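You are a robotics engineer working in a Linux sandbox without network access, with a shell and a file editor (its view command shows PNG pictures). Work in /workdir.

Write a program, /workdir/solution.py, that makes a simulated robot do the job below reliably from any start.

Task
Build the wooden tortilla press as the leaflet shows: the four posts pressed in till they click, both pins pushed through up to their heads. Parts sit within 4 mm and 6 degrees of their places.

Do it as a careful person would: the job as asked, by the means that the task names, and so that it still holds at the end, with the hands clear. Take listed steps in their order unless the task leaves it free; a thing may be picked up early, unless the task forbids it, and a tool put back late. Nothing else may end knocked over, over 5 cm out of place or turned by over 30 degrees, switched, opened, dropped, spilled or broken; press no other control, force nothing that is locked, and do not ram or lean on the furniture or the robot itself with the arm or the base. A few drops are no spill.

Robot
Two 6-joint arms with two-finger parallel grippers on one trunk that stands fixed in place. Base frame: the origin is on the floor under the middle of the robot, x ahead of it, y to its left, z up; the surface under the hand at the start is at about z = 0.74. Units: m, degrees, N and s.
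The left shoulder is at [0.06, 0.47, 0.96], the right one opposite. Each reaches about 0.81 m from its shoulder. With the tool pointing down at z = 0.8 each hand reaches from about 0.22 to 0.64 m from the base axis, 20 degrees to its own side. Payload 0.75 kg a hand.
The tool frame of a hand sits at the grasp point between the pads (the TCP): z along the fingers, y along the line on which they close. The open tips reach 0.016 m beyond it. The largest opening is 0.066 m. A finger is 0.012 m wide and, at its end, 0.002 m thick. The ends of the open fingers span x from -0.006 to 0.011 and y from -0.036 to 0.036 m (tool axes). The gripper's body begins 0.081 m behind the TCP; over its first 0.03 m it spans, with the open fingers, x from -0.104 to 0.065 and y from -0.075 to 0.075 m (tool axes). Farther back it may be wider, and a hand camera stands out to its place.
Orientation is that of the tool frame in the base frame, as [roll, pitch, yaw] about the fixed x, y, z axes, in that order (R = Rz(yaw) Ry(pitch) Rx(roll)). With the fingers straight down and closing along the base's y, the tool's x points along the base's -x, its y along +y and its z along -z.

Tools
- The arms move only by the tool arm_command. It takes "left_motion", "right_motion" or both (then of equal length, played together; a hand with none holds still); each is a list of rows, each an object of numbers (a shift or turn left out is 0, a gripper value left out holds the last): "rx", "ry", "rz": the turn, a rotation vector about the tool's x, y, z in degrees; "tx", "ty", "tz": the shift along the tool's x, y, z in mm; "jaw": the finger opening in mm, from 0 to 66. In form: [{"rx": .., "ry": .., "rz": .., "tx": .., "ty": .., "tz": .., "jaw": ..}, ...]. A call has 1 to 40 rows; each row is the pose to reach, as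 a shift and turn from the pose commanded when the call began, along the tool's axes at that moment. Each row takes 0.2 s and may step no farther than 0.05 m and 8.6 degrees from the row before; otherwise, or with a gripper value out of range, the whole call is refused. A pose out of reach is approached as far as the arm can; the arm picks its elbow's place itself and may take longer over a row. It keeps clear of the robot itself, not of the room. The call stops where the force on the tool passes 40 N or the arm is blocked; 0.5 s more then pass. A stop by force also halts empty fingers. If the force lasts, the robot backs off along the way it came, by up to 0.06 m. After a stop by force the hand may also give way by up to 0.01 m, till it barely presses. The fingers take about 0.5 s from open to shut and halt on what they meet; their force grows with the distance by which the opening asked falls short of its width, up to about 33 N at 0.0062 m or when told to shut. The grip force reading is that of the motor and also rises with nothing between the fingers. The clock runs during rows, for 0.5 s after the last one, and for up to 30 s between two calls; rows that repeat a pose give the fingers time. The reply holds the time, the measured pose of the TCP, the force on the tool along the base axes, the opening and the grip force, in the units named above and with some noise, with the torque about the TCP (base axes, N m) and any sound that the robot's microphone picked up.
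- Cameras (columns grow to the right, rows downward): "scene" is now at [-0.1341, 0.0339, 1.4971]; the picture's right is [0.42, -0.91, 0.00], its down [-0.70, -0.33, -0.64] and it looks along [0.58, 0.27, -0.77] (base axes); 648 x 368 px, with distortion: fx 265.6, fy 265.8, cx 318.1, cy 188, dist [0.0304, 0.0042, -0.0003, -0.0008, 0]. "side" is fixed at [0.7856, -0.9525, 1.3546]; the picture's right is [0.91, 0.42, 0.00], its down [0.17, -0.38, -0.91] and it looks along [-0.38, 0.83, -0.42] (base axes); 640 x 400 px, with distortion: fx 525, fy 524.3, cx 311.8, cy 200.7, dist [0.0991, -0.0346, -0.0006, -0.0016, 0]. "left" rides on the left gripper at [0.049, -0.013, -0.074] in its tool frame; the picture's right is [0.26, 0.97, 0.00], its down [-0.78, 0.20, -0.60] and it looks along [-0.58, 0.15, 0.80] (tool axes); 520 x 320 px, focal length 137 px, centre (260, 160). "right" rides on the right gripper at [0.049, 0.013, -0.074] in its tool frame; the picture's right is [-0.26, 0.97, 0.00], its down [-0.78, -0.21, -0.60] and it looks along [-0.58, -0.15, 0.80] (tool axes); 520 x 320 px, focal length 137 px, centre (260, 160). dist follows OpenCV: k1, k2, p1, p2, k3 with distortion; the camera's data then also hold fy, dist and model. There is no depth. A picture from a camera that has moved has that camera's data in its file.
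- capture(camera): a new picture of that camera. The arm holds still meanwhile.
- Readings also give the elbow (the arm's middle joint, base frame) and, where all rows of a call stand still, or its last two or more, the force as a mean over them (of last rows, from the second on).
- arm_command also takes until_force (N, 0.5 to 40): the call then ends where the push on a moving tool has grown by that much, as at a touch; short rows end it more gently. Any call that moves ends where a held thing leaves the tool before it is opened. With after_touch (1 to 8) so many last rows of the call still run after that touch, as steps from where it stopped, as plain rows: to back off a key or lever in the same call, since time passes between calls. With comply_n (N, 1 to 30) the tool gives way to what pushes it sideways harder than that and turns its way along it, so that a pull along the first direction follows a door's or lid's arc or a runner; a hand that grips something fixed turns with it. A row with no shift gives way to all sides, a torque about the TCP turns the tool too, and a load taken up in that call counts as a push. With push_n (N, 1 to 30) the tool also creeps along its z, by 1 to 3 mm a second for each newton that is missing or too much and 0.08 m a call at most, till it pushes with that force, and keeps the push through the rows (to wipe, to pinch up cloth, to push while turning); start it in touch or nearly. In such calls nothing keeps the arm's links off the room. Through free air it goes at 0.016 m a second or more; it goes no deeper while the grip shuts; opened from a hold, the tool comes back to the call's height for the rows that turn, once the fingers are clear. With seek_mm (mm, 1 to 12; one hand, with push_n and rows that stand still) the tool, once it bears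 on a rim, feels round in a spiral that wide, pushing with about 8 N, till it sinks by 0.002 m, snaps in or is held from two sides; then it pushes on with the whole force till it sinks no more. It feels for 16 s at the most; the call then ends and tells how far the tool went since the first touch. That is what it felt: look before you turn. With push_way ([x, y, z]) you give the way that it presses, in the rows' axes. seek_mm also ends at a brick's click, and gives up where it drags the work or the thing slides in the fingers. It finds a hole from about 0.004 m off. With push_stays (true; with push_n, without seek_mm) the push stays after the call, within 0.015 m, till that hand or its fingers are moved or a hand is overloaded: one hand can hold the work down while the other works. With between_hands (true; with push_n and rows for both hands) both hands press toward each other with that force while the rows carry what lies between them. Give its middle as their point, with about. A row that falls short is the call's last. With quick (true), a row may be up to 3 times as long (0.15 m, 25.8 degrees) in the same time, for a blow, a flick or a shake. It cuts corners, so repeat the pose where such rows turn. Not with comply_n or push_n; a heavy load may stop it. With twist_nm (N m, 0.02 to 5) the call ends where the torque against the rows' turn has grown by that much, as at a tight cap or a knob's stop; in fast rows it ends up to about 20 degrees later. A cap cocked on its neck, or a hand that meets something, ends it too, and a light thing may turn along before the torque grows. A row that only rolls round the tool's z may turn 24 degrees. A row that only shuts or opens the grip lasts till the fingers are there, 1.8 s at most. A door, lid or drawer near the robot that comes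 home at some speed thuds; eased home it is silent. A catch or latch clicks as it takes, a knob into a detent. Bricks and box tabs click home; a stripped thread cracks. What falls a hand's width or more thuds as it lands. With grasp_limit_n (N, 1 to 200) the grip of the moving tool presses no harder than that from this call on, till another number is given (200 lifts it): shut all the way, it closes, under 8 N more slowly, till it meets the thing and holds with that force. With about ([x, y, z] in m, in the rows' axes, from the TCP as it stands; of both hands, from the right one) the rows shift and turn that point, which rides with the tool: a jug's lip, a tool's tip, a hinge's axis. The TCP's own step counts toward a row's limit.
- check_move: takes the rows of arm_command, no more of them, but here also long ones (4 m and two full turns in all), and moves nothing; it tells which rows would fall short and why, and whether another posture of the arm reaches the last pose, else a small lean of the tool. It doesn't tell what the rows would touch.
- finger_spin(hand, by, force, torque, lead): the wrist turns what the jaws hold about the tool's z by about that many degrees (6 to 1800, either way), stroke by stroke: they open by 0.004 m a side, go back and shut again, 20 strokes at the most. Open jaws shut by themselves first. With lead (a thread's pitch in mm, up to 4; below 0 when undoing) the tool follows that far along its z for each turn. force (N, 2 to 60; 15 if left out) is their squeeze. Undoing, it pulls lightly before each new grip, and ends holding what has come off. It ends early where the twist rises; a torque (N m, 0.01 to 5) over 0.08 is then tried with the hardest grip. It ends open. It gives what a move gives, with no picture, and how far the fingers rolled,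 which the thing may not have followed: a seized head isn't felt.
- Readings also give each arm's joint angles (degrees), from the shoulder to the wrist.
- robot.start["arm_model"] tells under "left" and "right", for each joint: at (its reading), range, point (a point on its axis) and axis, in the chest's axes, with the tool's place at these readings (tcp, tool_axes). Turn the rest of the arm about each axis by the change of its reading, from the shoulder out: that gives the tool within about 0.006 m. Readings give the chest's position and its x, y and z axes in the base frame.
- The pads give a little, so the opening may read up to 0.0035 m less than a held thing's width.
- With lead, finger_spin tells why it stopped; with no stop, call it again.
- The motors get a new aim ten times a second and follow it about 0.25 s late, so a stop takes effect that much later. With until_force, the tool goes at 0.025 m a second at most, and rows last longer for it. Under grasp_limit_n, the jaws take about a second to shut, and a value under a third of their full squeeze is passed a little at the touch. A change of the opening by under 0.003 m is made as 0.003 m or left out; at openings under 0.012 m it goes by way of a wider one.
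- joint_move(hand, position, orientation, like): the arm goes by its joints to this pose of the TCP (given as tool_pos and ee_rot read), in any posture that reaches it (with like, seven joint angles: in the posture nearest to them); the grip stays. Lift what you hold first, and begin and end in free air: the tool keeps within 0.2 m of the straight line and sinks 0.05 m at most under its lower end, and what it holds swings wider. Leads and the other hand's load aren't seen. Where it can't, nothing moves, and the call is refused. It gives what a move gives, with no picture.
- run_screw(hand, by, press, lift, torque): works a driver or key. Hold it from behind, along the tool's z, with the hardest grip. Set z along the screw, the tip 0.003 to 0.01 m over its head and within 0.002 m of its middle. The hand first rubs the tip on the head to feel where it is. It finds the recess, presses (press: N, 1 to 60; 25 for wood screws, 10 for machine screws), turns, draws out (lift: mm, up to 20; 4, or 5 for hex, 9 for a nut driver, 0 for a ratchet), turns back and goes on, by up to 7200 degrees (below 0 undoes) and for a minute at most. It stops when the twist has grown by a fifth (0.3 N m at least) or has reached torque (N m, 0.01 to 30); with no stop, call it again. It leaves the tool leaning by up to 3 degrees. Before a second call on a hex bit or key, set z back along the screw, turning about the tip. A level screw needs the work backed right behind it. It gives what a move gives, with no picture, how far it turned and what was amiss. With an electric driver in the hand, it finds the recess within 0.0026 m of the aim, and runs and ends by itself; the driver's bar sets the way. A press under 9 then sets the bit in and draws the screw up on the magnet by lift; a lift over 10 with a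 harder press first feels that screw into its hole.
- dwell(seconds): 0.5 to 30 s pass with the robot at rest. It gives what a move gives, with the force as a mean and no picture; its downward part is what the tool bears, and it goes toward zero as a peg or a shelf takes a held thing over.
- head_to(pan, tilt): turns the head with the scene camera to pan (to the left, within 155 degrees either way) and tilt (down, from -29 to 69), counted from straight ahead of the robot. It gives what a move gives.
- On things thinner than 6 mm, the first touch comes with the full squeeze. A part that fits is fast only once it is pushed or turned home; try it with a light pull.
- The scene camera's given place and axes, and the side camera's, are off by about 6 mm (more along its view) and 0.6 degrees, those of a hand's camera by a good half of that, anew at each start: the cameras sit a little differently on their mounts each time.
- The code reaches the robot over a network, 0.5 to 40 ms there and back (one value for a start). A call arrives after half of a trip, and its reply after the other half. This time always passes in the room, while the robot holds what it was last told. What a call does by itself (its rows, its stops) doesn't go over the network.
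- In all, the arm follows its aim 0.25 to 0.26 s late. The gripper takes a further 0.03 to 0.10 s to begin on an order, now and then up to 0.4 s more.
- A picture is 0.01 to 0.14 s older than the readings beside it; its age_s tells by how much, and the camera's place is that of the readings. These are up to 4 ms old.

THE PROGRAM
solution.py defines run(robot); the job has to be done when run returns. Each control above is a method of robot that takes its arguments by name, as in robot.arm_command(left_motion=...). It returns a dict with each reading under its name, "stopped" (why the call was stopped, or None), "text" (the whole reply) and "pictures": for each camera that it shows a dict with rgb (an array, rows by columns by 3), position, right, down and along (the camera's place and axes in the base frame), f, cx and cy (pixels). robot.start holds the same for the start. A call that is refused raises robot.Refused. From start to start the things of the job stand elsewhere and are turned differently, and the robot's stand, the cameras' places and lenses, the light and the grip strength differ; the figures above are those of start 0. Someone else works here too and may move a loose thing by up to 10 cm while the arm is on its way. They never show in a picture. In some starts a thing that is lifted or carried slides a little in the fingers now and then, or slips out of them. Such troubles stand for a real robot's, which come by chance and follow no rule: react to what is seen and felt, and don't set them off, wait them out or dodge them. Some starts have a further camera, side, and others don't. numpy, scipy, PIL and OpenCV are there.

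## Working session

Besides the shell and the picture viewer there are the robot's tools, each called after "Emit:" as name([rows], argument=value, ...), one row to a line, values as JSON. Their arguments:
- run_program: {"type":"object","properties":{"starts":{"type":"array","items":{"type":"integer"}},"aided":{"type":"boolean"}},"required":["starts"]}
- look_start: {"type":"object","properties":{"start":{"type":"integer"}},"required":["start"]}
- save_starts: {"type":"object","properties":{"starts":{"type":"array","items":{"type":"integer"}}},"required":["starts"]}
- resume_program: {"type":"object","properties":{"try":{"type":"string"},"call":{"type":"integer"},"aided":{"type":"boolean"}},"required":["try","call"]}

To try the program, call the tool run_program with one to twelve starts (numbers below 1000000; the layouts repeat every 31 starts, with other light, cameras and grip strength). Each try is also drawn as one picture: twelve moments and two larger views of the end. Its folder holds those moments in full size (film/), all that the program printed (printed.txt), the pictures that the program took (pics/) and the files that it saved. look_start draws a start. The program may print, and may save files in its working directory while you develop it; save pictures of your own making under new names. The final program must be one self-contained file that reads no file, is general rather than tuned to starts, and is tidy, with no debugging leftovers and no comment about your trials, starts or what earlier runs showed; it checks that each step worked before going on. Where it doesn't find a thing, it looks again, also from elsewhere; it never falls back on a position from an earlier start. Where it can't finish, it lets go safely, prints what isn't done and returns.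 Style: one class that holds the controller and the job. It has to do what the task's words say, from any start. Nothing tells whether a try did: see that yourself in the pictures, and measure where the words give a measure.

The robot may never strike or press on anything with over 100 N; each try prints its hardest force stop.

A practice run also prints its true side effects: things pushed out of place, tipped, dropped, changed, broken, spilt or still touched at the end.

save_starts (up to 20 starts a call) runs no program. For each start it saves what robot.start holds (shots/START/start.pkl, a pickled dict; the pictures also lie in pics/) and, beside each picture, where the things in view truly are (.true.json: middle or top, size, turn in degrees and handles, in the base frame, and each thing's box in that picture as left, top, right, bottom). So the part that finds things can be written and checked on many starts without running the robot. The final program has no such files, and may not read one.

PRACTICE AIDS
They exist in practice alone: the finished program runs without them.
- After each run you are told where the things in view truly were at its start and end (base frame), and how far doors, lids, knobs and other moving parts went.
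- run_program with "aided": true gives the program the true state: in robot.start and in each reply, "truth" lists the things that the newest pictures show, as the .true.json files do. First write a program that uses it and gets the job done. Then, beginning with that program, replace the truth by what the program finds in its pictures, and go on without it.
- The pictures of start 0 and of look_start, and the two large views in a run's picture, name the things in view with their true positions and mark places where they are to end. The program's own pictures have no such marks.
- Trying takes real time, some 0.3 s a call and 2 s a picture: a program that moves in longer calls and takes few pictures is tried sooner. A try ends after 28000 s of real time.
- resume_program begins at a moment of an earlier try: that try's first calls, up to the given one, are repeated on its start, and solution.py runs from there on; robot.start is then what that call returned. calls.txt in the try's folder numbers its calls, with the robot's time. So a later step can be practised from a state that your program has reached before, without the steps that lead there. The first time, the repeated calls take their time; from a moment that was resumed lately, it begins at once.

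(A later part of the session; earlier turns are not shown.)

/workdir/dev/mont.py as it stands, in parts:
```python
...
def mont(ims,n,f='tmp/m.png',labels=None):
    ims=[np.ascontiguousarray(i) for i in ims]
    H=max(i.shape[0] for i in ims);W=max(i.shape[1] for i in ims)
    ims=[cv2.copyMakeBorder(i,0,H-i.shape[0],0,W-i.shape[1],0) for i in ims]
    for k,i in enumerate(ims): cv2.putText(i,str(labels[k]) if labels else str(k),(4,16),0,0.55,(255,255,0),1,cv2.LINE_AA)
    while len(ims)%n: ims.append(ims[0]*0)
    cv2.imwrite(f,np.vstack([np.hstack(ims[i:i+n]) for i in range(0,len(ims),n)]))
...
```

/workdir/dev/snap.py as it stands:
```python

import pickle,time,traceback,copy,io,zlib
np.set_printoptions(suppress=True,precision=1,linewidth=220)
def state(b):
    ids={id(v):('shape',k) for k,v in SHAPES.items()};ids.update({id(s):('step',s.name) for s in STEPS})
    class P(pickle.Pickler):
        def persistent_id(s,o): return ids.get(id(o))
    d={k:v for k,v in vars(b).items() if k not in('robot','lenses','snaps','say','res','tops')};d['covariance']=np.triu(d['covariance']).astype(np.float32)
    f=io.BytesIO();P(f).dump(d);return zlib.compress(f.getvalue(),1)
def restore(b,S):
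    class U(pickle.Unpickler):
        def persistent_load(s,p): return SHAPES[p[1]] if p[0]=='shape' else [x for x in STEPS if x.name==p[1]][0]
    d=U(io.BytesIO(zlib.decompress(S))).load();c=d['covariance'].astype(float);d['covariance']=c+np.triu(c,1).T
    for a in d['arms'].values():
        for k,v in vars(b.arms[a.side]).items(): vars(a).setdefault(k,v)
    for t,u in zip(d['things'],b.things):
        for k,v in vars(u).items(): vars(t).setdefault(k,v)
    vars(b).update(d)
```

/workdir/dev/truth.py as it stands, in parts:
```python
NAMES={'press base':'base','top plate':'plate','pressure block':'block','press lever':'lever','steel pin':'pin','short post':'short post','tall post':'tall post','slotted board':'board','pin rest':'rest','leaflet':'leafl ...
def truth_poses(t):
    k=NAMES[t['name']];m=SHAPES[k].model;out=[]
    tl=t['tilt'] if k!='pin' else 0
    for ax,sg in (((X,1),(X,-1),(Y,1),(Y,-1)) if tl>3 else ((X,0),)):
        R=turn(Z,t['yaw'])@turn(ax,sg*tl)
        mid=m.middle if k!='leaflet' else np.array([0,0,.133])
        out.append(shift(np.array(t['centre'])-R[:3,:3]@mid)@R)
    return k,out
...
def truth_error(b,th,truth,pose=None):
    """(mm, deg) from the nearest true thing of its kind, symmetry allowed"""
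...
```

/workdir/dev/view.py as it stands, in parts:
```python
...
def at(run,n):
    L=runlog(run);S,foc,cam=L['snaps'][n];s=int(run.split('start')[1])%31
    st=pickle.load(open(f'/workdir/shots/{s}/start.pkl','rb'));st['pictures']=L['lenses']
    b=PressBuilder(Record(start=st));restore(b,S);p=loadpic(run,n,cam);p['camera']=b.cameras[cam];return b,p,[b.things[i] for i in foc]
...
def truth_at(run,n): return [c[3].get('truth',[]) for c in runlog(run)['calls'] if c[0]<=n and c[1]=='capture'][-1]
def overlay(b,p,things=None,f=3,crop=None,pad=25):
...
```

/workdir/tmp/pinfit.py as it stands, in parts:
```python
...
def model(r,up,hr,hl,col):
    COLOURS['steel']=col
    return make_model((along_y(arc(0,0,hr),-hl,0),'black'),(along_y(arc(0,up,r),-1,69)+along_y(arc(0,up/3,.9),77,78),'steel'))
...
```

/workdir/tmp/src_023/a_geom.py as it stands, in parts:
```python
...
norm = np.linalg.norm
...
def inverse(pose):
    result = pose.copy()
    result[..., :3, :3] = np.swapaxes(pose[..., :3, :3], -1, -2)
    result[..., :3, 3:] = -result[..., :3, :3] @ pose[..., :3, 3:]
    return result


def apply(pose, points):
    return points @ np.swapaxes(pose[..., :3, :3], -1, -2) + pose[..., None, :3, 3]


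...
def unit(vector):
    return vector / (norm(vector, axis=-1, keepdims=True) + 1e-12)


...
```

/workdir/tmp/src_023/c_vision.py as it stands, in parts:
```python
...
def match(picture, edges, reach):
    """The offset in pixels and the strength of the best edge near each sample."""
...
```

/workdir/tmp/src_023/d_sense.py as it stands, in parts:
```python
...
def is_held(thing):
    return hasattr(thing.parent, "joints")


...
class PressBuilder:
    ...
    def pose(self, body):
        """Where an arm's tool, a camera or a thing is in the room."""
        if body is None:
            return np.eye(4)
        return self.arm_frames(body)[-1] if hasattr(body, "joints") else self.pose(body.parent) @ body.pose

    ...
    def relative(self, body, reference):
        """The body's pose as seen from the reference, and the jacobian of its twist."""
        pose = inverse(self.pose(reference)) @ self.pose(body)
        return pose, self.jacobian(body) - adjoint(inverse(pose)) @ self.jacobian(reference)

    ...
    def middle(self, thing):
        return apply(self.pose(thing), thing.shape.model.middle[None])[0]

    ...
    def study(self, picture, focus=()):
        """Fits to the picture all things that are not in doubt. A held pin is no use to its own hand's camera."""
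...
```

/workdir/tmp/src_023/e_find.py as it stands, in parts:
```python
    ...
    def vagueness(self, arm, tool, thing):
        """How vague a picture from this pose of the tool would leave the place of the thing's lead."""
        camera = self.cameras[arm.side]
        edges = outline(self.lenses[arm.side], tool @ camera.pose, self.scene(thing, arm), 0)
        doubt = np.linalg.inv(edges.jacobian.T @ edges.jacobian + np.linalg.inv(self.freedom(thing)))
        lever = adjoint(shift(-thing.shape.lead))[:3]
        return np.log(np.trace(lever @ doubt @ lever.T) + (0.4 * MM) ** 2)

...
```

```bash
cd /workdir && awk '$1>=395 && $1<=456' runs/023_start70/log.txt | cut -c1-200 | tail -48; grep -h "appraised lever\|appraised top" runs/02[03]_start*/log.txt | cut -c1-170
```

```text
400   603   adv to 35 F0: off [-0.6  0.4 37. ] rot [ 0.2 -0.1  0.1] F [ 0.2  0.4 -3.5] w 29.1
401   603   look left *lever:0.89/127(0.4mm 0.0d) *base:0.84/27(0.2mm 0.1d)
401   603      mid est [ -9.8   0.3 116.7] true [-11.7  -0.  118. ] yaw 0 tilt 1 base [0.365, 0.186] -110.0
403   606   adv to 21 F0: off [ 0.5  0.6 21.4] rot [-0.  0. -0.] F [0.  0.5 0.5] w 29.1
404   607   adv to 18 F1: off [-0.8  0.3 16.3] rot [-0.2  0.4 -0.2] F [0.2 0.9 1.1] w 29.1
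405   607   look left *lever:0.86/128(0.6mm 0.4d) *base:0.86/39(0.3mm 0.1d)
405   607 lower left
408   609   look left *lever:0.85/119(0.2mm 0.1d) *base:0.90/43(0.3mm 0.1d)
408   609      mid est [-8.8  0.8 82.4] true [-11.7  -0.   83. ] yaw 0 tilt 1 base [0.365, 0.186] -110.0
409   611   adv to -2 F0: off [ 0.3  0.1 -1. ] rot [ 0.1  0.  -0. ] F [1.6 0.6 4.3] w 29.1
409   611 release left
414   617   look left *lever:0.91/321(3.8mm 0.7d) *base:0.96/193(0.4mm 0.1d)
414   617 appraised lever False off [-2.6  1.  -1.1] rot [ 0.2 -0.1  0. ] mid est [-11.9   0.9  78.7] true [-11.7  -0.   79. ] yaw 0 tilt 0 base [0.365, 0.186] -110.0
414   617 ATTEMPT lever
414   617 regrip lever lever
416   622   look left *lever:0.96/192(0.8mm 0.1d)
418   624   look left *lever:0.95/197(0.8mm 0.2d)
421   627   close: miss [ 0.1 -0.7 -0.1 -0.  -0.   0. ] grip at [-94.   0.  12.] z [ 0.  0. -1.] w 0.03 cost 0.8
422   628   closed 29.1 32.7
422   628 lower left
424   629   look left *lever:0.94/140(1.1mm 0.4d) *base:0.96/49(0.1mm 0.1d)
424   629      mid est [-9.6 -0.9 82.5] true [-9.1 -1.2 83. ] yaw 0 tilt 0 base [0.365, 0.186] -110.0
425   631   adv to -2 F0: off [ 0.7  0.4 -0.1] rot [ 0.1 -0.  -0.1] F [-1.8 -2.8 -0.8] w 29.1
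425   631 release left
430   637   look left *lever:0.89/188(1.3mm 0.6d) *base:0.95/171(0.6mm 0.1d)
430   637 appraised lever True off [ 1.7  0.1 -0.9] rot [-0.4  0.1  0. ] mid est [-7.6  0.1 79.3] true [-8.5  0.1 79. ] yaw 0 tilt 0 base [0.365, 0.186] -110.0
430   637 ATTEMPT pin of the lever
430   637 pick pin right
433   645   look right *pin:1.00/108(0.9mm 0.7d)
435   646   look right *pin:0.78/119(0.9mm 0.6d)
440   651   close: miss [ 0.   0.8  0.8 -0.1 -0.2 -0.1] grip at [ 0. 40. 12.] z [ 0.  0. -1.] w 0.0078 cost 1.5
441   652   closed 6.6 33.2
443   654   look right 
443   654 approach right pin of the lever
445   657   look right *base:0.91/152(0.2mm 0.2d)
445   657      mid est [ 102.4 -103.1   80.3] true [ 102.5 -103.2   79. ] yaw 0 tilt 29 base [0.365, 0.186] -110.0
445   657 spot left pin base
447   662   look left *base:0.71/115(0.5mm 0.1d) *pin:0.95/59(1.9mm 3.2d)
447   662 enter right
449   664   look right *base:0.90/179(0.2mm 0.1d)
450   664   look left *base:0.70/121(0.2mm 0.1d) *pin:0.82/49(2.4mm 1.4d)
450   664      mid est [102.5 -80.9  79.2] true [101.6 -83.3  77. ] yaw -1 tilt 29 base [0.365, 0.186] -110.0
452   666   adv to 72 F0: off [  0.7 -75.5  -1.4] rot [-0.1 -0.1  0.4] F [ 6.9 -1.4  1. ] w 6.6
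453   667   adv to 69 F1: off [ -0.1 -74.4  -1.3] rot [ 0.3 -0.3  0.7] F [ 9.7 -4.4  1. ] w 6.6
454   667   look right *base:0.87/186(0.4mm 0.1d)
455   667   look left *base:0.74/123(0.1mm 0.1d) *pin:0.86/48(1.7mm 1.8d)
455   667 slide right 
456   670   adv to 63 F0: off [ -0.2 -74.2  -2.6] rot [-0.  -0.3  1.2] F [-1.4 -2.3 -2. ] w 6.6
238   377 appraised top plate True off [ 1.3 -1.3 -1.3] rot [-0.  -0.2  0.1] mid est [-14.3  -1.1  22. ] true [-14.1   0.   23. ] yaw 0 tilt 0 base [0.401, 0.11] -8.0
368   552 appraised lever True off [-0.6 -1.   0.3] rot [-0.5  0.   0.1] mid est [-9.9 -1.2 80.4] true [-8.9 -1.4 79. ] yaw 0 tilt 0 base [0.401, 0.113] -9.0
263   426 appraised top plate True off [-0.4  1.5 -1. ] rot [-0.2 -0.6 -0.3] mid est [-16.    1.1  22.7] true [-16.   1.  23.] yaw 0 tilt 0 base [0.358, 0.101] -90.0
375   577 appraised lever True off [-0.5 -0.2 -1.5] rot [ 1.1  0.1 -0.9] mid est [-9.8  1.5 78.8] true [-9.  1. 79.] yaw -1 tilt 0 base [0.358, 0.101] -90.0
279   442 appraised top plate True off [ 0.1  1.8 -0.4] rot [-0.4 -0.3 -0.2] mid est [-15.6   1.4  22.9] true [-15.    1.3  23. ] yaw 0 tilt 0 base [0.386, 0.192] -89.0
449   674 appraised lever True off [-0.8  0.1 -0.9] rot [ 0.8 -0.2  0.1] mid est [-10.1   0.   78.7] true [-9.  -0.8 79. ] yaw 0 tilt 0 base [0.386, 0.192] -89.0
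286   470 appraised top plate True off [-0.5  0.6 -1.1] rot [-0.1 -0.5 -0.1] mid est [-16.1   0.4  22.4] true [-16.    0.2  23. ] yaw 0 tilt 0 base [0.379, 0.094] -93.0
399   611 appraised lever True off [ 0.1  0.8 -1.5] rot [ 0.4 -0.5 -0.3] mid est [-9.2  1.5 77.6] true [-8.   0.6 79. ] yaw 0 tilt 0 base [0.379, 0.094] -93.0
317   485 appraised top plate True off [ 0.6 -0.2 -0.8] rot [ 0.1 -0.1  0.1] mid est [-15.1  -0.1  22.3] true [-15.   0.  23.] yaw 0 tilt 0 base [0.508, 0.171] 90.0
265   422 appraised top plate True off [ 0.7  0.4 -1.2] rot [-0.1 -0.4 -0.1] mid est [-15.    0.3  22.3] true [-15.   -0.8  23. ] yaw 0 tilt 0 base [0.412, 0.182] -93.0
394   597 appraised lever True off [ 0.  0. -3.] rot [ 0.4  0.8 -0. ] mid est [-9.3  0.1 78.6] true [-8.  -0.6 79. ] yaw 0 tilt 0 base [0.413, 0.182] -94.0
304   504 appraised top plate True off [ 0.  -0.9 -1.3] rot [ 0.2 -0.2  0.4] mid est [-15.7  -0.4  21.8] true [-16.    0.3  23. ] yaw 1 tilt 0 base [0.339, 0.257] 1.0
421   657 appraised lever True off [-1.2  0.2 -0.9] rot [-0.1 -0.7  0.1] mid est [-10.5  -0.1  77.8] true [-9.   0.2 79. ] yaw 0 tilt 0 base [0.339, 0.257] 1.0
313   501 appraised top plate True off [ 0.9  0.9 -0. ] rot [-0.   0.1  0. ] mid est [-14.8   1.   22.7] true [-15.1   1.2  23. ] yaw 0 tilt 0 base [0.447, 0.123] 87.0
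434   675 appraised lever True off [ 1.1 -0.2 -0.2] rot [ 0.1 -0.8  0.3] mid est [-8.2 -0.8 78.3] true [-8.  -0.4 79. ] yaw 0 tilt 0 base [0.447, 0.123] 87.0
299   467 appraised top plate True off [ 0.3  0.2 -0.8] rot [-0.2 -0.2 -0.3] mid est [-15.4  -0.3  22.4] true [-15.3  -0.3  23. ] yaw 0 tilt 0 base [0.401, 0.195] -170.0
419   625 appraised lever False off [-2.2  1.4 -2.5] rot [1.2 0.6 0.2] mid est [-11.5   0.9  78.6] true [-10.    0.8  79. ] yaw 0 tilt 0 base [0.401, 0.195] -170.0
437   647 appraised lever True off [-0.4 -1.1 -2. ] rot [-1.   0.4  0.1] mid est [-9.7 -1.3 78.8] true [-8.2 -0.6 79. ] yaw 1 tilt 0 base [0.401, 0.195] -170.0
265   437 appraised top plate True off [-0.2 -0.3 -0.6] rot [ 0.2 -0.2 -0.2] mid est [-15.9  -0.6  22.5] true [-16.   0.  23.] yaw -1 tilt 0 base [0.447, 0.246] -90.0
372   574 appraised lever True off [ 1.3  0.9 -1.9] rot [ 0.3 -0.3 -0.2] mid est [-8.   1.2 77.5] true [-8.   0.9 79. ] yaw 0 tilt 0 base [0.448, 0.246] -91.0
267   436 appraised top plate True off [-0.2  1.3 -0.2] rot [-0.2 -0.4 -0.4] mid est [-15.9   0.7  23.2] true [-15.   1.  23.] yaw 0 tilt 0 base [0.44, 0.2] -90.0
377   573 appraised lever True off [-1.4 -0.5 -0.9] rot [-0.2  0.6  0.3] mid est [-10.7  -1.1  80.2] true [-11.  -1.  79.] yaw 0 tilt 0 base [0.44, 0.2] -90.0
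303   499 appraised top plate True off [-0.4 -0.5 -0.2] rot [-0.3 -0.  -0.1] mid est [-16.1  -0.7  22.7] true [-16.1  -1.2  23. ] yaw 0 tilt 0 base [0.357, 0.221] 93.0
488   781 appraised lever True off [ 1.1 -0.3 -1.2] rot [-0.1  0.2  0.1] mid est [-8.2 -0.4 79.3] true [-7.  -0.9 79. ] yaw 0 tilt 180 base [0.351, 0.218] 91.0
283   468 appraised top plate True off [-0.6  1.1 -0.6] rot [-0.1 -0.2 -0.6] mid est [-16.2   0.3  22.6] true [-16.  -1.  23.] yaw 0 tilt 0 base [0.499, 0.087] -97.0
419   646 appraised lever True off [-0.2 -0.8 -1.4] rot [0.3 0.4 0.3] mid est [-9.5 -1.5 79.4] true [-8.8 -2.1 79. ] yaw 0 tilt 0 base [0.5, 0.086] -97.0
294   478 appraised top plate True off [-0.3  0.1 -0.6] rot [-0.1 -0.2  0.1] mid est [-16.    0.2  22.5] true [-15.3   0.3  23. ] yaw 0 tilt 0 base [0.36, 0.235] -100.0
427   655 appraised lever True off [ 0.2  0.2 -1. ] rot [ 1.4  0.2 -0. ] mid est [-9.1  0.3 79.4] true [-8.  -0.5 79. ] yaw 0 tilt 0 base [0.362, 0.235] -101.0
334   561 appraised top plate False off [-1.3  2.4  3.4] rot [ 1.   0.7 -0.7] mid est [-17.1   1.4  25.2] true [-16.  -1.  23.] yaw 0 tilt 0 base [0.446, 0.179] 90.0
356   584 appraised top plate True off [-0.4 -1.6 -0.6] rot [ 0.4 -0.2 -0.3] mid est [-16.1  -2.   22.6] true [-17.  -1.  23.] yaw 0 tilt 0 base [0.446, 0.179] 90.0
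522   825 appraised lever False off [-5.3 -0.8 -0.8] rot [-0.6 -0.7 -0. ] mid est [-14.6  -0.7  77.8] true [-14.   0.  79.] yaw -1 tilt 0 base [0.445, 0.179] 90.0
541   848 appraised lever True off [-0.2  0.3 -2. ] rot [-0.4  0.5 -0.2] mid est [-9.5  0.7 79. ] true [-9.  1. 79.] yaw 0 tilt 0 base [0.445, 0.179] 90.0
283   451 appraised top plate True off [-0.8 -0.4 -0.4] rot [ 0.3 -0.1  0.1] mid est [-16.5  -0.3  22.6] true [-16.8  -0.5  23. ] yaw 0 tilt 0 base [0.364, 0.186] -109.0
414   617 appraised lever False off [-2.6  1.  -1.1] rot [ 0.2 -0.1  0. ] mid est [-11.9   0.9  78.7] true [-11.7  -0.   79. ] yaw 0 tilt 0 base [0.365, 0.186] -110.0
430   637 appraised lever True off [ 1.7  0.1 -0.9] rot [-0.4  0.1  0. ] mid est [-7.6  0.1 79.3] true [-8.5  0.1 79. ] yaw 0 tilt 0 base [0.365, 0.186] -110.0
513   728 appraised lever True off [ 1.  -0.4 -0.7] rot [ 1.4  0.4 -0.1] mid est [-8.3 -0.3 80.1] true [-8.9 -1.3 79. ] yaw 0 tilt 0 base [0.392, 0.178] -98.0
289   473 appraised top plate True off [ 0.4 -0.8 -1.3] rot [ 0.2 -0.1 -0.1] mid est [-15.3  -0.9  21.8] true [-15.    0.3  23. ] yaw 0 tilt 0 base [0.437, 0.165] 5.0
402   616 appraised lever True off [-0.3  0.7  0.3] rot [-1.2 -0.3  0.4] mid est [-9.6  0.  79.7] true [-9.1 -0.2 79. ] yaw 0 tilt 0 base [0.437, 0.167] 5.0
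272   455 appraised top plate True off [0.5 0.6 0.3] rot [-0.  0. -0.] mid est [-15.2   0.6  23.1] true [-15.    0.2  23. ] yaw 0 tilt 0 base [0.379, 0.094] -93.0
388   601 appraised lever True off [-1.2  0.7 -1.1] rot [0.2 0.2 0.2] mid est [-10.5   0.3  79.3] true [-10.    0.3  79. ] yaw 0 tilt 0 base [0.381, 0.094] -94.0
288   483 appraised top plate True off [-0.8  0.6  0.2] rot [-0.4 -0.   0. ] mid est [-16.5   0.6  23.2] true [-15.8   0.7  23. ] yaw 0 tilt 0 base [0.532, 0.205] 164.0
468   723 appraised lever True off [-0.9  1.2 -0.2] rot [ 0.7 -0.2  0.3] mid est [-10.2   0.6  79.4] true [-9.5  0.2 79. ] yaw 0 tilt 0 base [0.531, 0.203] 163.0
288   486 appraised top plate True off [-0.3  0.2 -0.5] rot [-0.1 -0.2 -0.2] mid est [-16.   -0.2  22.7] true [-15.6   0.4  23. ] yaw -1 tilt 0 base [0.347, 0.329] 65.0
429   676 appraised lever True off [-1.1 -0.5 -2.5] rot [-0.4  0.3  0. ] mid est [-10.4  -0.5  78.2] true [-8.9  0.1 79. ] yaw 0 tilt 0 base [0.345, 0.33] 64.0
276   453 appraised top plate True off [ 0.1  0.  -0.4] rot [ 0.1 -0.2  0. ] mid est [-15.6   0.   22.8] true [-15.   0.  23.] yaw 0 tilt 0 base [0.508, 0.171] 90.0
414   646 appraised lever True off [ 0.8 -0.6 -0.3] rot [-0.6 -0.8  0.4] mid est [-8.5 -1.4 78.1] true [-8.  0. 79.] yaw 0 tilt 0 base [0.508, 0.171] 90.0
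294   484 appraised top plate True off [ 1.2 -1.2 -0.6] rot [ 0.2 -0.   0. ] mid est [-14.5  -1.1  22.3] true [-15.    0.2  23. ] yaw 0 tilt 0 base [0.39, 0.307] -3.0
408   627 appraised lever True off [-0.9  0.1 -0.4] rot [-1.2  0.   0.3] mid est [-10.2  -0.4  79.7] true [-10.    0.3  79. ] yaw 0 tilt 0 base [0.39, 0.309] -4.0
286   482 appraised top plate True off [-1.   0.  -0.5] rot [ 0.1 -0.2 -0.1] mid est [-16.6  -0.   22.7] true [-16.   0.  23.] yaw -1 tilt 0 base [0.319, 0.07] 90.0
455   709 appraised lever True off [ 0.5 -0.5  0.5] rot [-0.3 -1.1  0.1] mid est [-8.7 -0.7 78.4] true [-8.  -0.1 79. ] yaw 0 tilt 180 base [0.317, 0.07] 89.0
```

```bash
cd /workdir && F=5 W=110,80 N=3 ./py dev/view.py 023_start70:455:pin 023_start70:458:pin 023_start70:461:pin 023_start70:467:pin 023_start70:473:pin 023_start70:479:pin; ./py - <<'EOF'
from dev.view import *
run='023_start70'
for n in (450,455,458,461,464,467,470,473,476,479):
    T=truth_at(run,n)
    B=[t for t in T if t['name']=='press base'][0];P=truth_poses(B)[1][0]
    out=[]
    for t in T:
        if t['name'] in('steel pin','press lever'):
            m=apply(inverse(P),np.array([t['centre']]))[0]*1e3
            if t['name']=='press lever' or m[0]>50: out.append('%s %s yaw %.0f tilt %.0f'%(t['name'],m.round(1),(t['yaw']-B['yaw']+90)%180-90,t['tilt']))
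    print(n,B['centre'][:2],B['yaw'],*out)
EOF
```

```text
450 [0.365, 0.186] -110.0 press lever [-8.5  0.1 79. ] yaw 0 tilt 0 steel pin [101.6 -83.3  77. ] yaw -1 tilt 29
455 [0.366, 0.186] -109.0 press lever [-7.3 -0.4 79. ] yaw -1 tilt 0 steel pin [ 99.1 -79.   77. ] yaw -2 tilt 29
458 [0.366, 0.186] -109.0 press lever [-7.3 -0.4 79. ] yaw 0 tilt 0 steel pin [101.3 -79.3  75. ] yaw -2 tilt 30
461 [0.372, 0.184] -107.0 press lever [-7.9 -1.4 79. ] yaw 0 tilt 0 steel pin [ 96.1 -78.3  79. ] yaw -5 tilt 30
464 [0.374, 0.183] -105.0 press lever [-8.  -1.1 79. ] yaw 0 tilt 0 steel pin [ 95.7 -78.9  80. ] yaw -3 tilt 30
467 [0.376, 0.182] -104.0 press lever [-8. -1. 79.] yaw 0 tilt 0 steel pin [ 95.8 -78.2  75. ] yaw 0 tilt 30
470 [0.38, 0.181] -103.0 press lever [-7.8 -1.8 79. ] yaw 1 tilt 0 steel pin [ 97.1 -78.2  75. ] yaw 0 tilt 29
473 [0.383, 0.18] -101.0 press lever [-8.8 -1.7 79. ] yaw 0 tilt 0 steel pin [ 92.7 -78.8  76. ] yaw -1 tilt 29
476 [0.388, 0.179] -100.0 press lever [-8.7 -2.5 79. ] yaw 1 tilt 0 steel pin [ 93.9 -77.9  77. ] yaw 1 tilt 30
479 [0.392, 0.178] -98.0 press lever [-8.6 -3.2 79. ] yaw 1 tilt 0 steel pin [ 91.7 -78.   74. ] yaw 2 tilt 29
```

View /workdir/tmp/m.png

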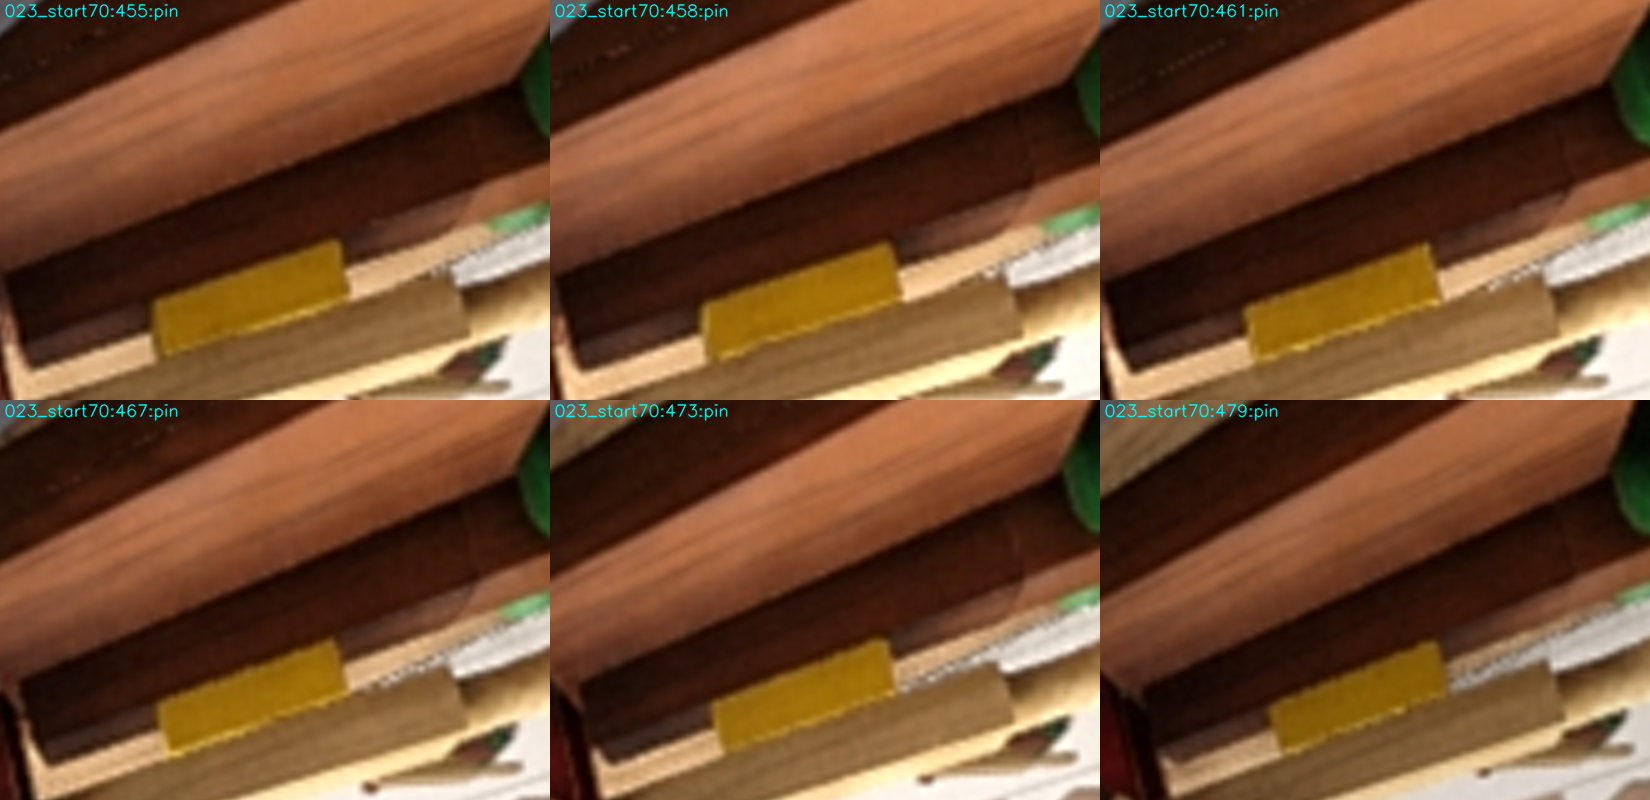

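```bash
cd /workdir && cat dev/view.py | head -50; cat > tmp/b.py <<'EOF'
from dev.view import *
run='023_start70';ims=[];labs=[]
for n in (450,455,458,461,464,479,454,457,460):
    b,p,f=at(run,n);pin=[t for t in b.things if t.kind=='pin' and is_held(t)][0]
    b.study(p,f)
    T=truth_at(run,n)
    print(n,'pin in hand',(pin.pose[:3,3]*1e3).round(1),'base err',truth_error(b,b.base,T),'base',(b.middle(b.base)*1e3).round(1),'pin',(b.middle(pin)*1e3).round(1),[ (t['name'],t['centre']) for t in T if t['name']=='press base' or t['name']=='steel pin' and t['centre'][2]>.82])
    ims.append(overlay(b,p,[pin]+[t for t in b.things if t.kind=='tall post'],4,(130,100)));labs.append(str(n))
mont(ims,3,labels=labs)
EOF
./py tmp/b.py
```

```text
import sys,os
from dev.load import *
from PIL import Image
exec(open('/workdir/dev/snap.py').read())
from dev.mont import mont
_c={}
def runlog(run):
    if run not in _c: _c[run]=pickle.load(open(f'/workdir/runs/{run}/log.pkl','rb'))
    return _c[run]
def loadpic(run,n,cam):
    caps=[c[0] for c in runlog(run)['calls'] if c[1]=='capture' and c[2]['camera']==cam];fs=sorted(glob.glob(f'/workdir/runs/{run}/pics/*_{cam}.png'),key=lambda f:int(os.path.basename(f).split('_')[0]))
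    f=fs[len(fs)-len(caps):][caps.index(n)][:-4] if n else fs[0][:-4];j=json.load(open(f+'.json'));p=dict(j);p['rgb']=np.array(Image.open(f+'.png').convert('RGB'));return p
def at(run,n):
    L=runlog(run);S,foc,cam=L['snaps'][n];s=int(run.split('start')[1])%31
    st=pickle.load(open(f'/workdir/shots/{s}/start.pkl','rb'));st['pictures']=L['lenses']
    b=PressBuilder(Record(start=st));restore(b,S);p=loadpic(run,n,cam);p['camera']=b.cameras[cam];return b,p,[b.things[i] for i in foc]
def top(run,n):
    L=runlog(run);st=pickle.load(open('/workdir/shots/0/start.pkl','rb'));st['pictures']=L['lenses']
    b=PressBuilder(Record(start=st));restore(b,L['tops'][n][0] if n in L['tops'] else L['snaps'][n][0]);return b
def truth_at(run,n): return [c[3].get('truth',[]) for c in runlog(run)['calls'] if c[0]<=n and c[1]=='capture'][-1]
def overlay(b,p,things=None,f=3,crop=None,pad=25):
    im=cv2.resize(p['rgb'][...,::-1],None,fx=f,fy=f,interpolation=cv2.INTER_CUBIC);px=[]
    for t in things or b.known():
        e=outline(p,b.pose(p['camera']),b.scene(t),0)
        if len(e.pixels)<2: continue
        d,s=match(p,e,1.5);px+=list(e.pixels)
        for u,dd,ss in zip(e.pixels,d,s):
            col=(255,0,0) if ss<.035 else (0,255,0) if abs(dd)<.8 else (255,0,255)
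            cv2.circle(im,tuple(np.round(((u+.5)*f-.5)*8).astype(int)),8,col,-1,cv2.LINE_AA,3)
    if crop:
        m=(np.min(px,0)+np.max(px,0))/2 if px else np.array([260,100]);x0=int(np.clip(m[0]-crop[0]/2,0,im.shape[1]/f-crop[0])*f);y0=int(np.clip(m[1]-crop[1]/2,0,im.shape[0]/f-crop[1])*f)
        im=im[y0:y0+crop[1]*f,x0:x0+crop[0]*f]
    return im
if __name__=='__main__':
    # run:n[:kind] ...
    ims=[];f=int(os.environ.get('F',3));W=os.environ.get('W','170,130');crop=tuple(map(int,W.split(','))) if W!='0' else None
    for a in sys.argv[1:]:
        run,n,*k=a.split(':');b,p,foc=at(run,int(n));b.study(p,foc)
        th=[t for t in b.known() if t.kind.replace(' ','_') in k] if k and k!=['all'] else None if k else foc
        if k and len(k)==2 and k[1].isdigit(): th=[th[int(k[1])]]
        ims.append(overlay(b,p,th,f,crop))
    mont(ims,int(os.environ.get('N',3)),labels=sys.argv[1:])
450 pin in hand [37.6 -0.5 11.4] base err (np.float64(3.9802454216175147), np.float64(0.4271535401657842)) base [368.4 183.9 750.8] pin [256.8 116.1 841. ] [('press base', [0.365, 0.186, 0.751]), ('steel pin', [0.252, 0.119, 0.839])]
455 pin in hand [36.6 -0.8 11.6] base err (np.float64(4.117069812698425), np.float64(1.0777841774846726)) base [369.  183.2 750.8] pin [264.4 113.5 840.6] [('press base', [0.366, 0.186, 0.751]), ('steel pin', [0.259, 0.118, 0.839])]
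458 pin in hand [35.9 -1.5 11.6] base err (np.float64(4.328160207863376), np.float64(1.0678306381860379)) base [369.1 183.  750.8] pin [265.  111.6 838.7] [('press base', [0.366, 0.186, 0.751]), ('steel pin', [0.258, 0.116, 0.837])]
461 pin in hand [35.3 -0.9 10.9] base err (np.float64(3.761953099809716), np.float64(1.4281529021998631)) base [373.7 180.6 750.9] pin [273.6 109.7 843.1] [('press base', [0.372, 0.184, 0.751]), ('steel pin', [0.269, 0.115, 0.841])]
464 pin in hand [35.1 -1.1 10.9] base err (np.float64(5.220988134302897), np.float64(1.6770087513703393)) base [377.1 178.8 750.9] pin [279.5 105.  843.7] [('press base', [0.374, 0.183, 0.751]), ('steel pin', [0.273, 0.111, 0.842])]
479 pin in hand [36.  -2.6 14. ] base err (np.float64(6.268348290832702), np.float64(1.040288474945695)) base [395.1 172.5 750.9] pin [308.1  87.9 837. ] [('press base', [0.392, 0.178, 0.751]), ('steel pin', [0.302, 0.098, 0.836])]
454 pin in hand [37.6 -0.5 11.4] base err (np.float64(4.107518545367041), np.float64(1.1054439736560433)) base [368.8 183.  750.8] pin [263.5 114.  840.2] [('press base', [0.366, 0.186, 0.751]), ('steel pin', [0.259, 0.118, 0.839])]
457 pin in hand [36.7 -0.8 11.5] base err (np.float64(4.349681786944176), np.float64(1.0775318375609104)) base [369.1 182.9 750.8] pin [264.4 112.2 838.9] [('press base', [0.366, 0.186, 0.751]), ('steel pin', [0.258, 0.116, 0.837])]
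460 pin in hand [35.9 -1.5 11.1] base err (np.float64(4.193651325658772), np.float64(1.5045166112105393)) base [372.9 180.9 750.8] pin [272.4 109.9 842.8] [('press base', [0.37, 0.184, 0.751]), ('steel pin', [0.266, 0.115, 0.84])]
```

View /workdir/tmp/m.png

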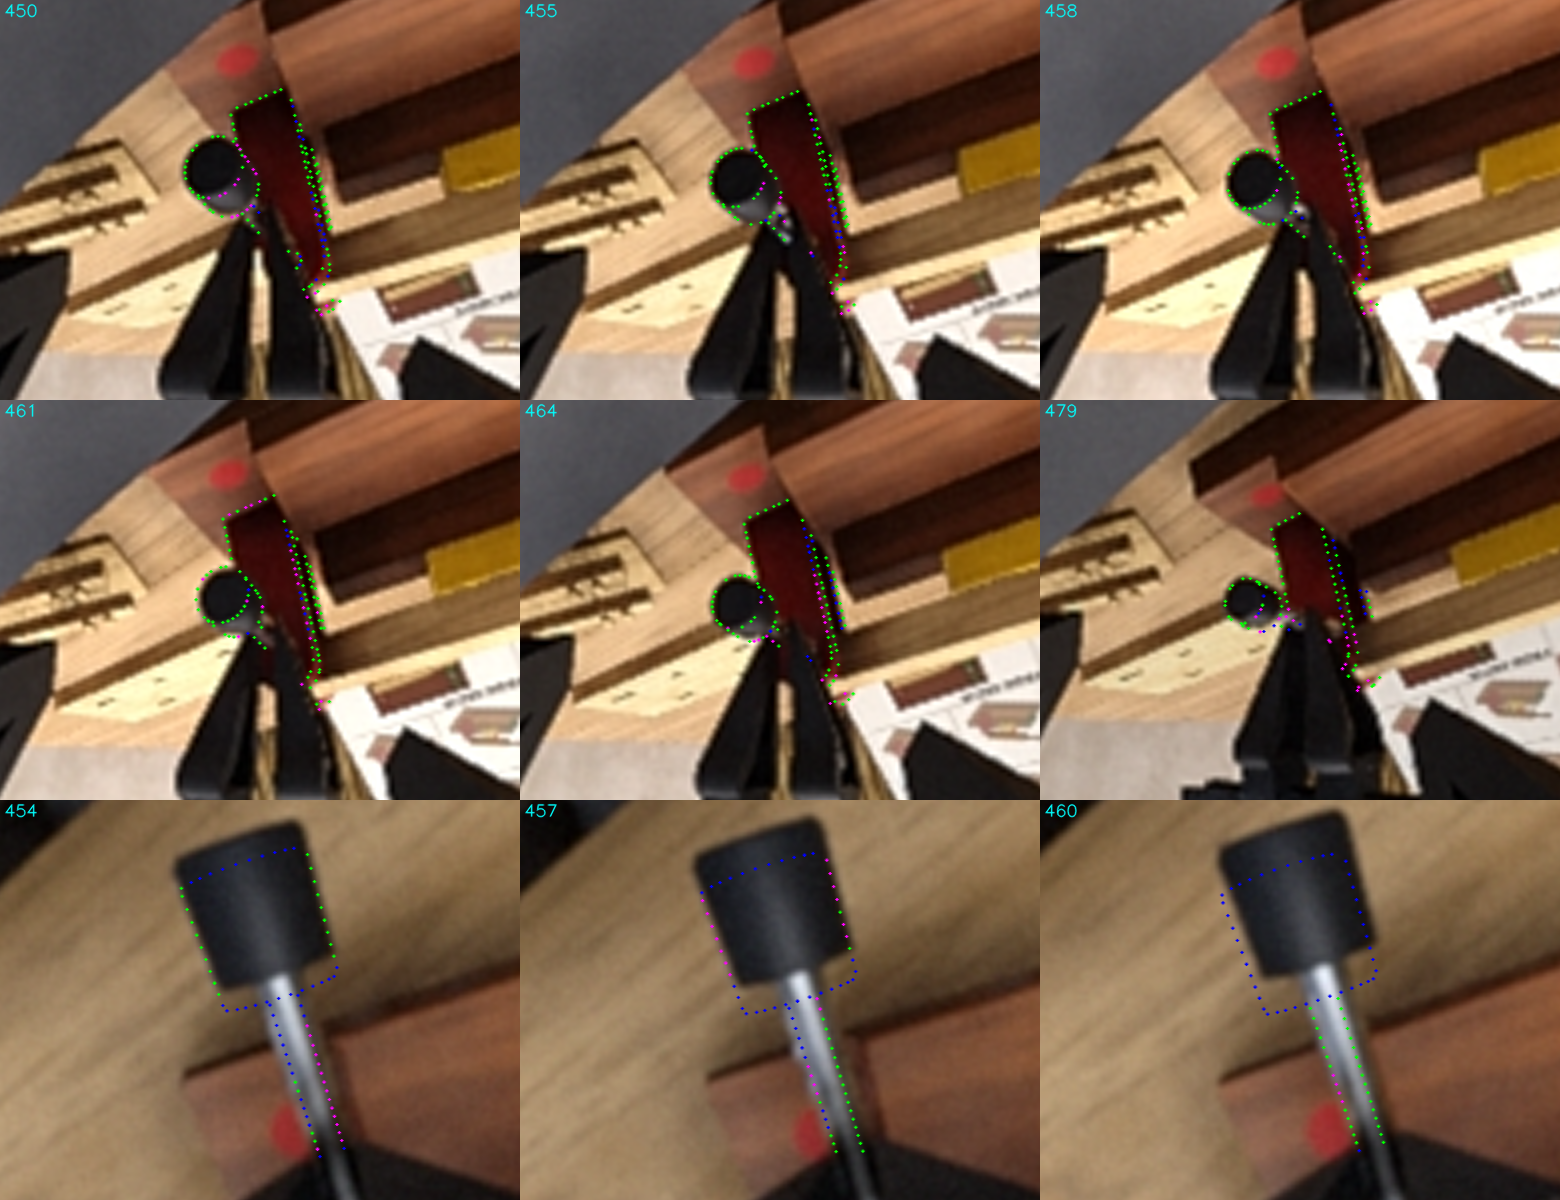

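```bash
cd /workdir && cat > tmp/b.py <<'EOF'
from dev.view import *
import re
for d in sorted(glob.glob('runs/023_start*')+glob.glob('runs/022_start*')):
    run=d[5:];L=open(d+'/log.txt').read().split('\n')
    for i,l in enumerate(L):
        m=re.match(r' *(\d+) +\d+ spot (\w+) (.*)',l)
        if not m: continue
        k=re.match(r' *(\d+) +\d+ +look '+m.group(2)+'(.*)',L[i+1])
        if not k: print(run,l,'-- none');continue
        n=int(k.group(1))
        try: b,p,f=at(run,n)
        except Exception as e: print(run,n,e);continue
        part=f[0];arm=b.arms[m.group(2)];v=np.exp(b.vagueness(arm,b.pose(arm),part)/2)*1e3
        before=apply(part.pose,part.shape.lead[None])[0];ray=unit(inverse(b.relative(part,p['camera'])[0])[:3,3]-part.shape.model.middle);dist=norm(b.middle(part)-b.pose(p['camera'])[:3,3])
        def err():
            T=truth_at(run,n);B=[t for t in T if t['name']=='press base'];P=[t for t in T if NAMES.get(t['name'])==part.kind]
            if not B or not P or 'base' not in m.group(3): return ''
            P=min(P,key=lambda t:norm(t['centre']-b.middle(part)))
            return ((apply(b.relative(part,b.base)[0],part.shape.model.middle[None])[0]-apply(inverse(truth_poses(B[0])[1][0]),np.array([P['centre']]))[0])*1e3).round(1)
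        e0=err();b.study(p,f);after=apply(part.pose,part.shape.lead[None])[0]
        print(run[4:],n,m.group(3).ljust(16),'vague %.1f'%v,'d %.0f'%(dist*1e3),'ray',ray.round(1),'share %.2f'%part.seen,'moved',((after-before)*1e3).round(1),e0,err())
EOF
./py tmp/b.py
```

```text
022_start58 449   674 spot right pin base -- none
022_start58 559   794 spot right pin base -- none
023_start62 317   530 spot right pin base -- none
023_start62 504   804 spot right pin base -- none
start63 220 tall post        vague 0.8 d 184 ray [-0.6  0.5  0.6] share 0.86 moved [1.2 0.1 0.7]  
start63 226 tall post base   vague 0.6 d 313 ray [0.8 0.1 0.6] share 0.92 moved [-0.1  0.   0. ] [-0. -0.  0.] [-0. -0.  0.]
start63 298 pin base         vague 1.1 d 262 ray [-0.  -0.9  0.5] share 0.98 moved [-0.   0.1  0. ] [-0. -0.  0.] [-0. -0.  0.]
023_start63 400   627 spot right lever base -- none
start63 436 pin base         vague 1.0 d 302 ray [ 0.1 -0.8  0.6] share 0.96 moved [ 0.1  0.  -0. ] [-0. -0.  0.] [-0. -0.  0.]
023_start67 312   513 spot right pin base -- none
start67 446 pin base         vague 0.5 d 299 ray [0.7 0.  0.7] share 0.92 moved [0.2 0.1 0. ] [-0. -0. -0.] [-0.  0. -0.]
023_start68 369   611 spot right pin base -- none
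023_start68 554   867 spot right pin base -- none
023_start70 303   487 spot right pin base -- none
start70 447 pin base         vague 0.9 d 329 ray [ 0.2 -0.8  0.5] share 0.71 moved [0.1 0.  0. ] [ 0. -0.  0.] [-0. -0.  0.]
start70 533 pin base         vague 0.5 d 299 ray [0.7 0.  0.7] share 0.93 moved [ 0.  0. -0.] [-0. -0.  0.] [-0. -0.  0.]
023_start72 302   496 spot right pin base -- none
start72 433 pin              vague 0.8 d 191 ray [-0.4  0.2  0.9] share 0.83 moved [-0.5 -0.  -0. ]  
023_start72 436   670 spot right pin base -- none
023_start78 286   480 spot right pin base -- none
start78 407 pin base         vague 1.0 d 294 ray [ 0.1 -0.8  0.6] share 0.94 moved [ 0.2  0.1 -0. ] [ 0. -0.  0.] [ 0. -0.  0.]
023_start80 300   507 spot right pin base -- none
023_start80 482   745 spot right pin base -- none
023_start81 301   511 spot right pin base -- none
023_start81 442   696 spot right pin base -- none
start84 69 short post       vague 0.8 d 190 ray [-0.1  0.9  0.4] share 0.82 moved [-0.  -0.  -0.1]  
start84 74 short post base  vague 0.5 d 293 ray [-0.8  0.3  0.5] share 0.89 moved [-0.  -0.1 -0. ] [0. 0. 0.] [-0.  0.  0.]
start84 291 pin base         vague 1.1 d 257 ray [-0.9  0.1  0.5] share 0.90 moved [-0.1 -0.1  0. ] [-0.  0.  0.] [-0.  0.  0.]
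023_start84 429   672 spot right pin base -- none
023_start89 309   512 spot right pin base -- none
start89 424 pin base         vague 1.3 d 256 ray [-0.2 -0.9  0.5] share 0.94 moved [-0. -0. -0.] [-0.  0.  0.] [-0.  0.  0.]
023_start90 301   515 spot left pin base -- none
start90 485 pin              vague 0.8 d 189 ray [0.1 0.4 0.9] share 0.84 moved [-0.1 -0.1 -0.7]  
023_start90 488   760 spot right pin base -- none
```

```bash
cd /workdir && sed -i 's/part=f\[0\];/part=[t for t in f if is_held(t)][0];/' tmp/b.py && ./py tmp/b.py | grep -v none
```

```text
start63 220 tall post        vague 0.8 d 184 ray [-0.6  0.5  0.6] share 0.86 moved [1.2 0.1 0.7]  
start63 226 tall post base   vague 0.9 d 180 ray [0.8 0.  0.6] share 0.92 moved [-0.2 -0.1 -0.1] [-0.  -0.4  0.4] [-0.1 -0.5  0.3]
start63 298 pin base         vague 0.9 d 186 ray [ 0.4 -0.8  0.5] share 0.83 moved [-0.5 -0.1 -1. ] [-1.6  1.   1. ] [-1.7  1.5  1.3]
start63 436 pin base         vague 1.0 d 187 ray [-0.5 -0.8  0.3] share 0.84 moved [-0.2 -0.  -1.4] [ 0.5  0.7 -0.1] [0.8 0.9 0.5]
start67 446 pin base         vague 1.2 d 194 ray [0.3 0.6 0.8] share 0.82 moved [ 0.2 -0.   0.7] [-0.8  0.1  1.2] [-0.6 -0.1  0.7]
start70 447 pin base         vague 1.6 d 195 ray [-0.3 -0.9  0.4] share 0.95 moved [-0.4  0.1 -1.8] [0.7 0.1 1.7] [0.9 0.5 1.6]
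start70 533 pin base         vague 1.5 d 196 ray [0.6 0.5 0.6] share 0.80 moved [-1.4 -0.   3.5] [ 0.9 -1.   2.5] [0.8 0.5 1.1]
start72 433 pin              vague 0.8 d 191 ray [-0.4  0.2  0.9] share 0.83 moved [-0.5 -0.  -0. ]  
start78 407 pin base         vague 1.0 d 182 ray [-0.5 -0.8  0.3] share 0.91 moved [-1.2  0.1 -1.3] [-0.9 -2.  -1.1] [-0.5 -0.7 -0.1]
start84 69 short post       vague 0.8 d 190 ray [-0.1  0.9  0.4] share 0.82 moved [-0.  -0.  -0.1]  
start84 74 short post base  vague 1.0 d 192 ray [ 0.7 -0.6  0.5] share 0.90 moved [ 0.2 -0.6 -0.1] [-0.2  0.5  0.1] [-0.3 -0.1  0.4]
start84 291 pin base         vague 1.2 d 189 ray [-0.8  0.6 -0.1] share 0.67 moved [ 0. -0.  1.] [1.  1.  0.2] [ 0.7  0.5 -0.2]
start89 424 pin base         vague 0.8 d 194 ray [-0.8 -0.6 -0. ] share 0.88 moved [0.3 0.  0. ] [ 0.3 -1.4  0.2] [ 0.3 -1.8  0.2]
start90 485 pin              vague 0.8 d 189 ray [0.1 0.4 0.9] share 0.84 moved [-0.1 -0.1 -0.7]  
```

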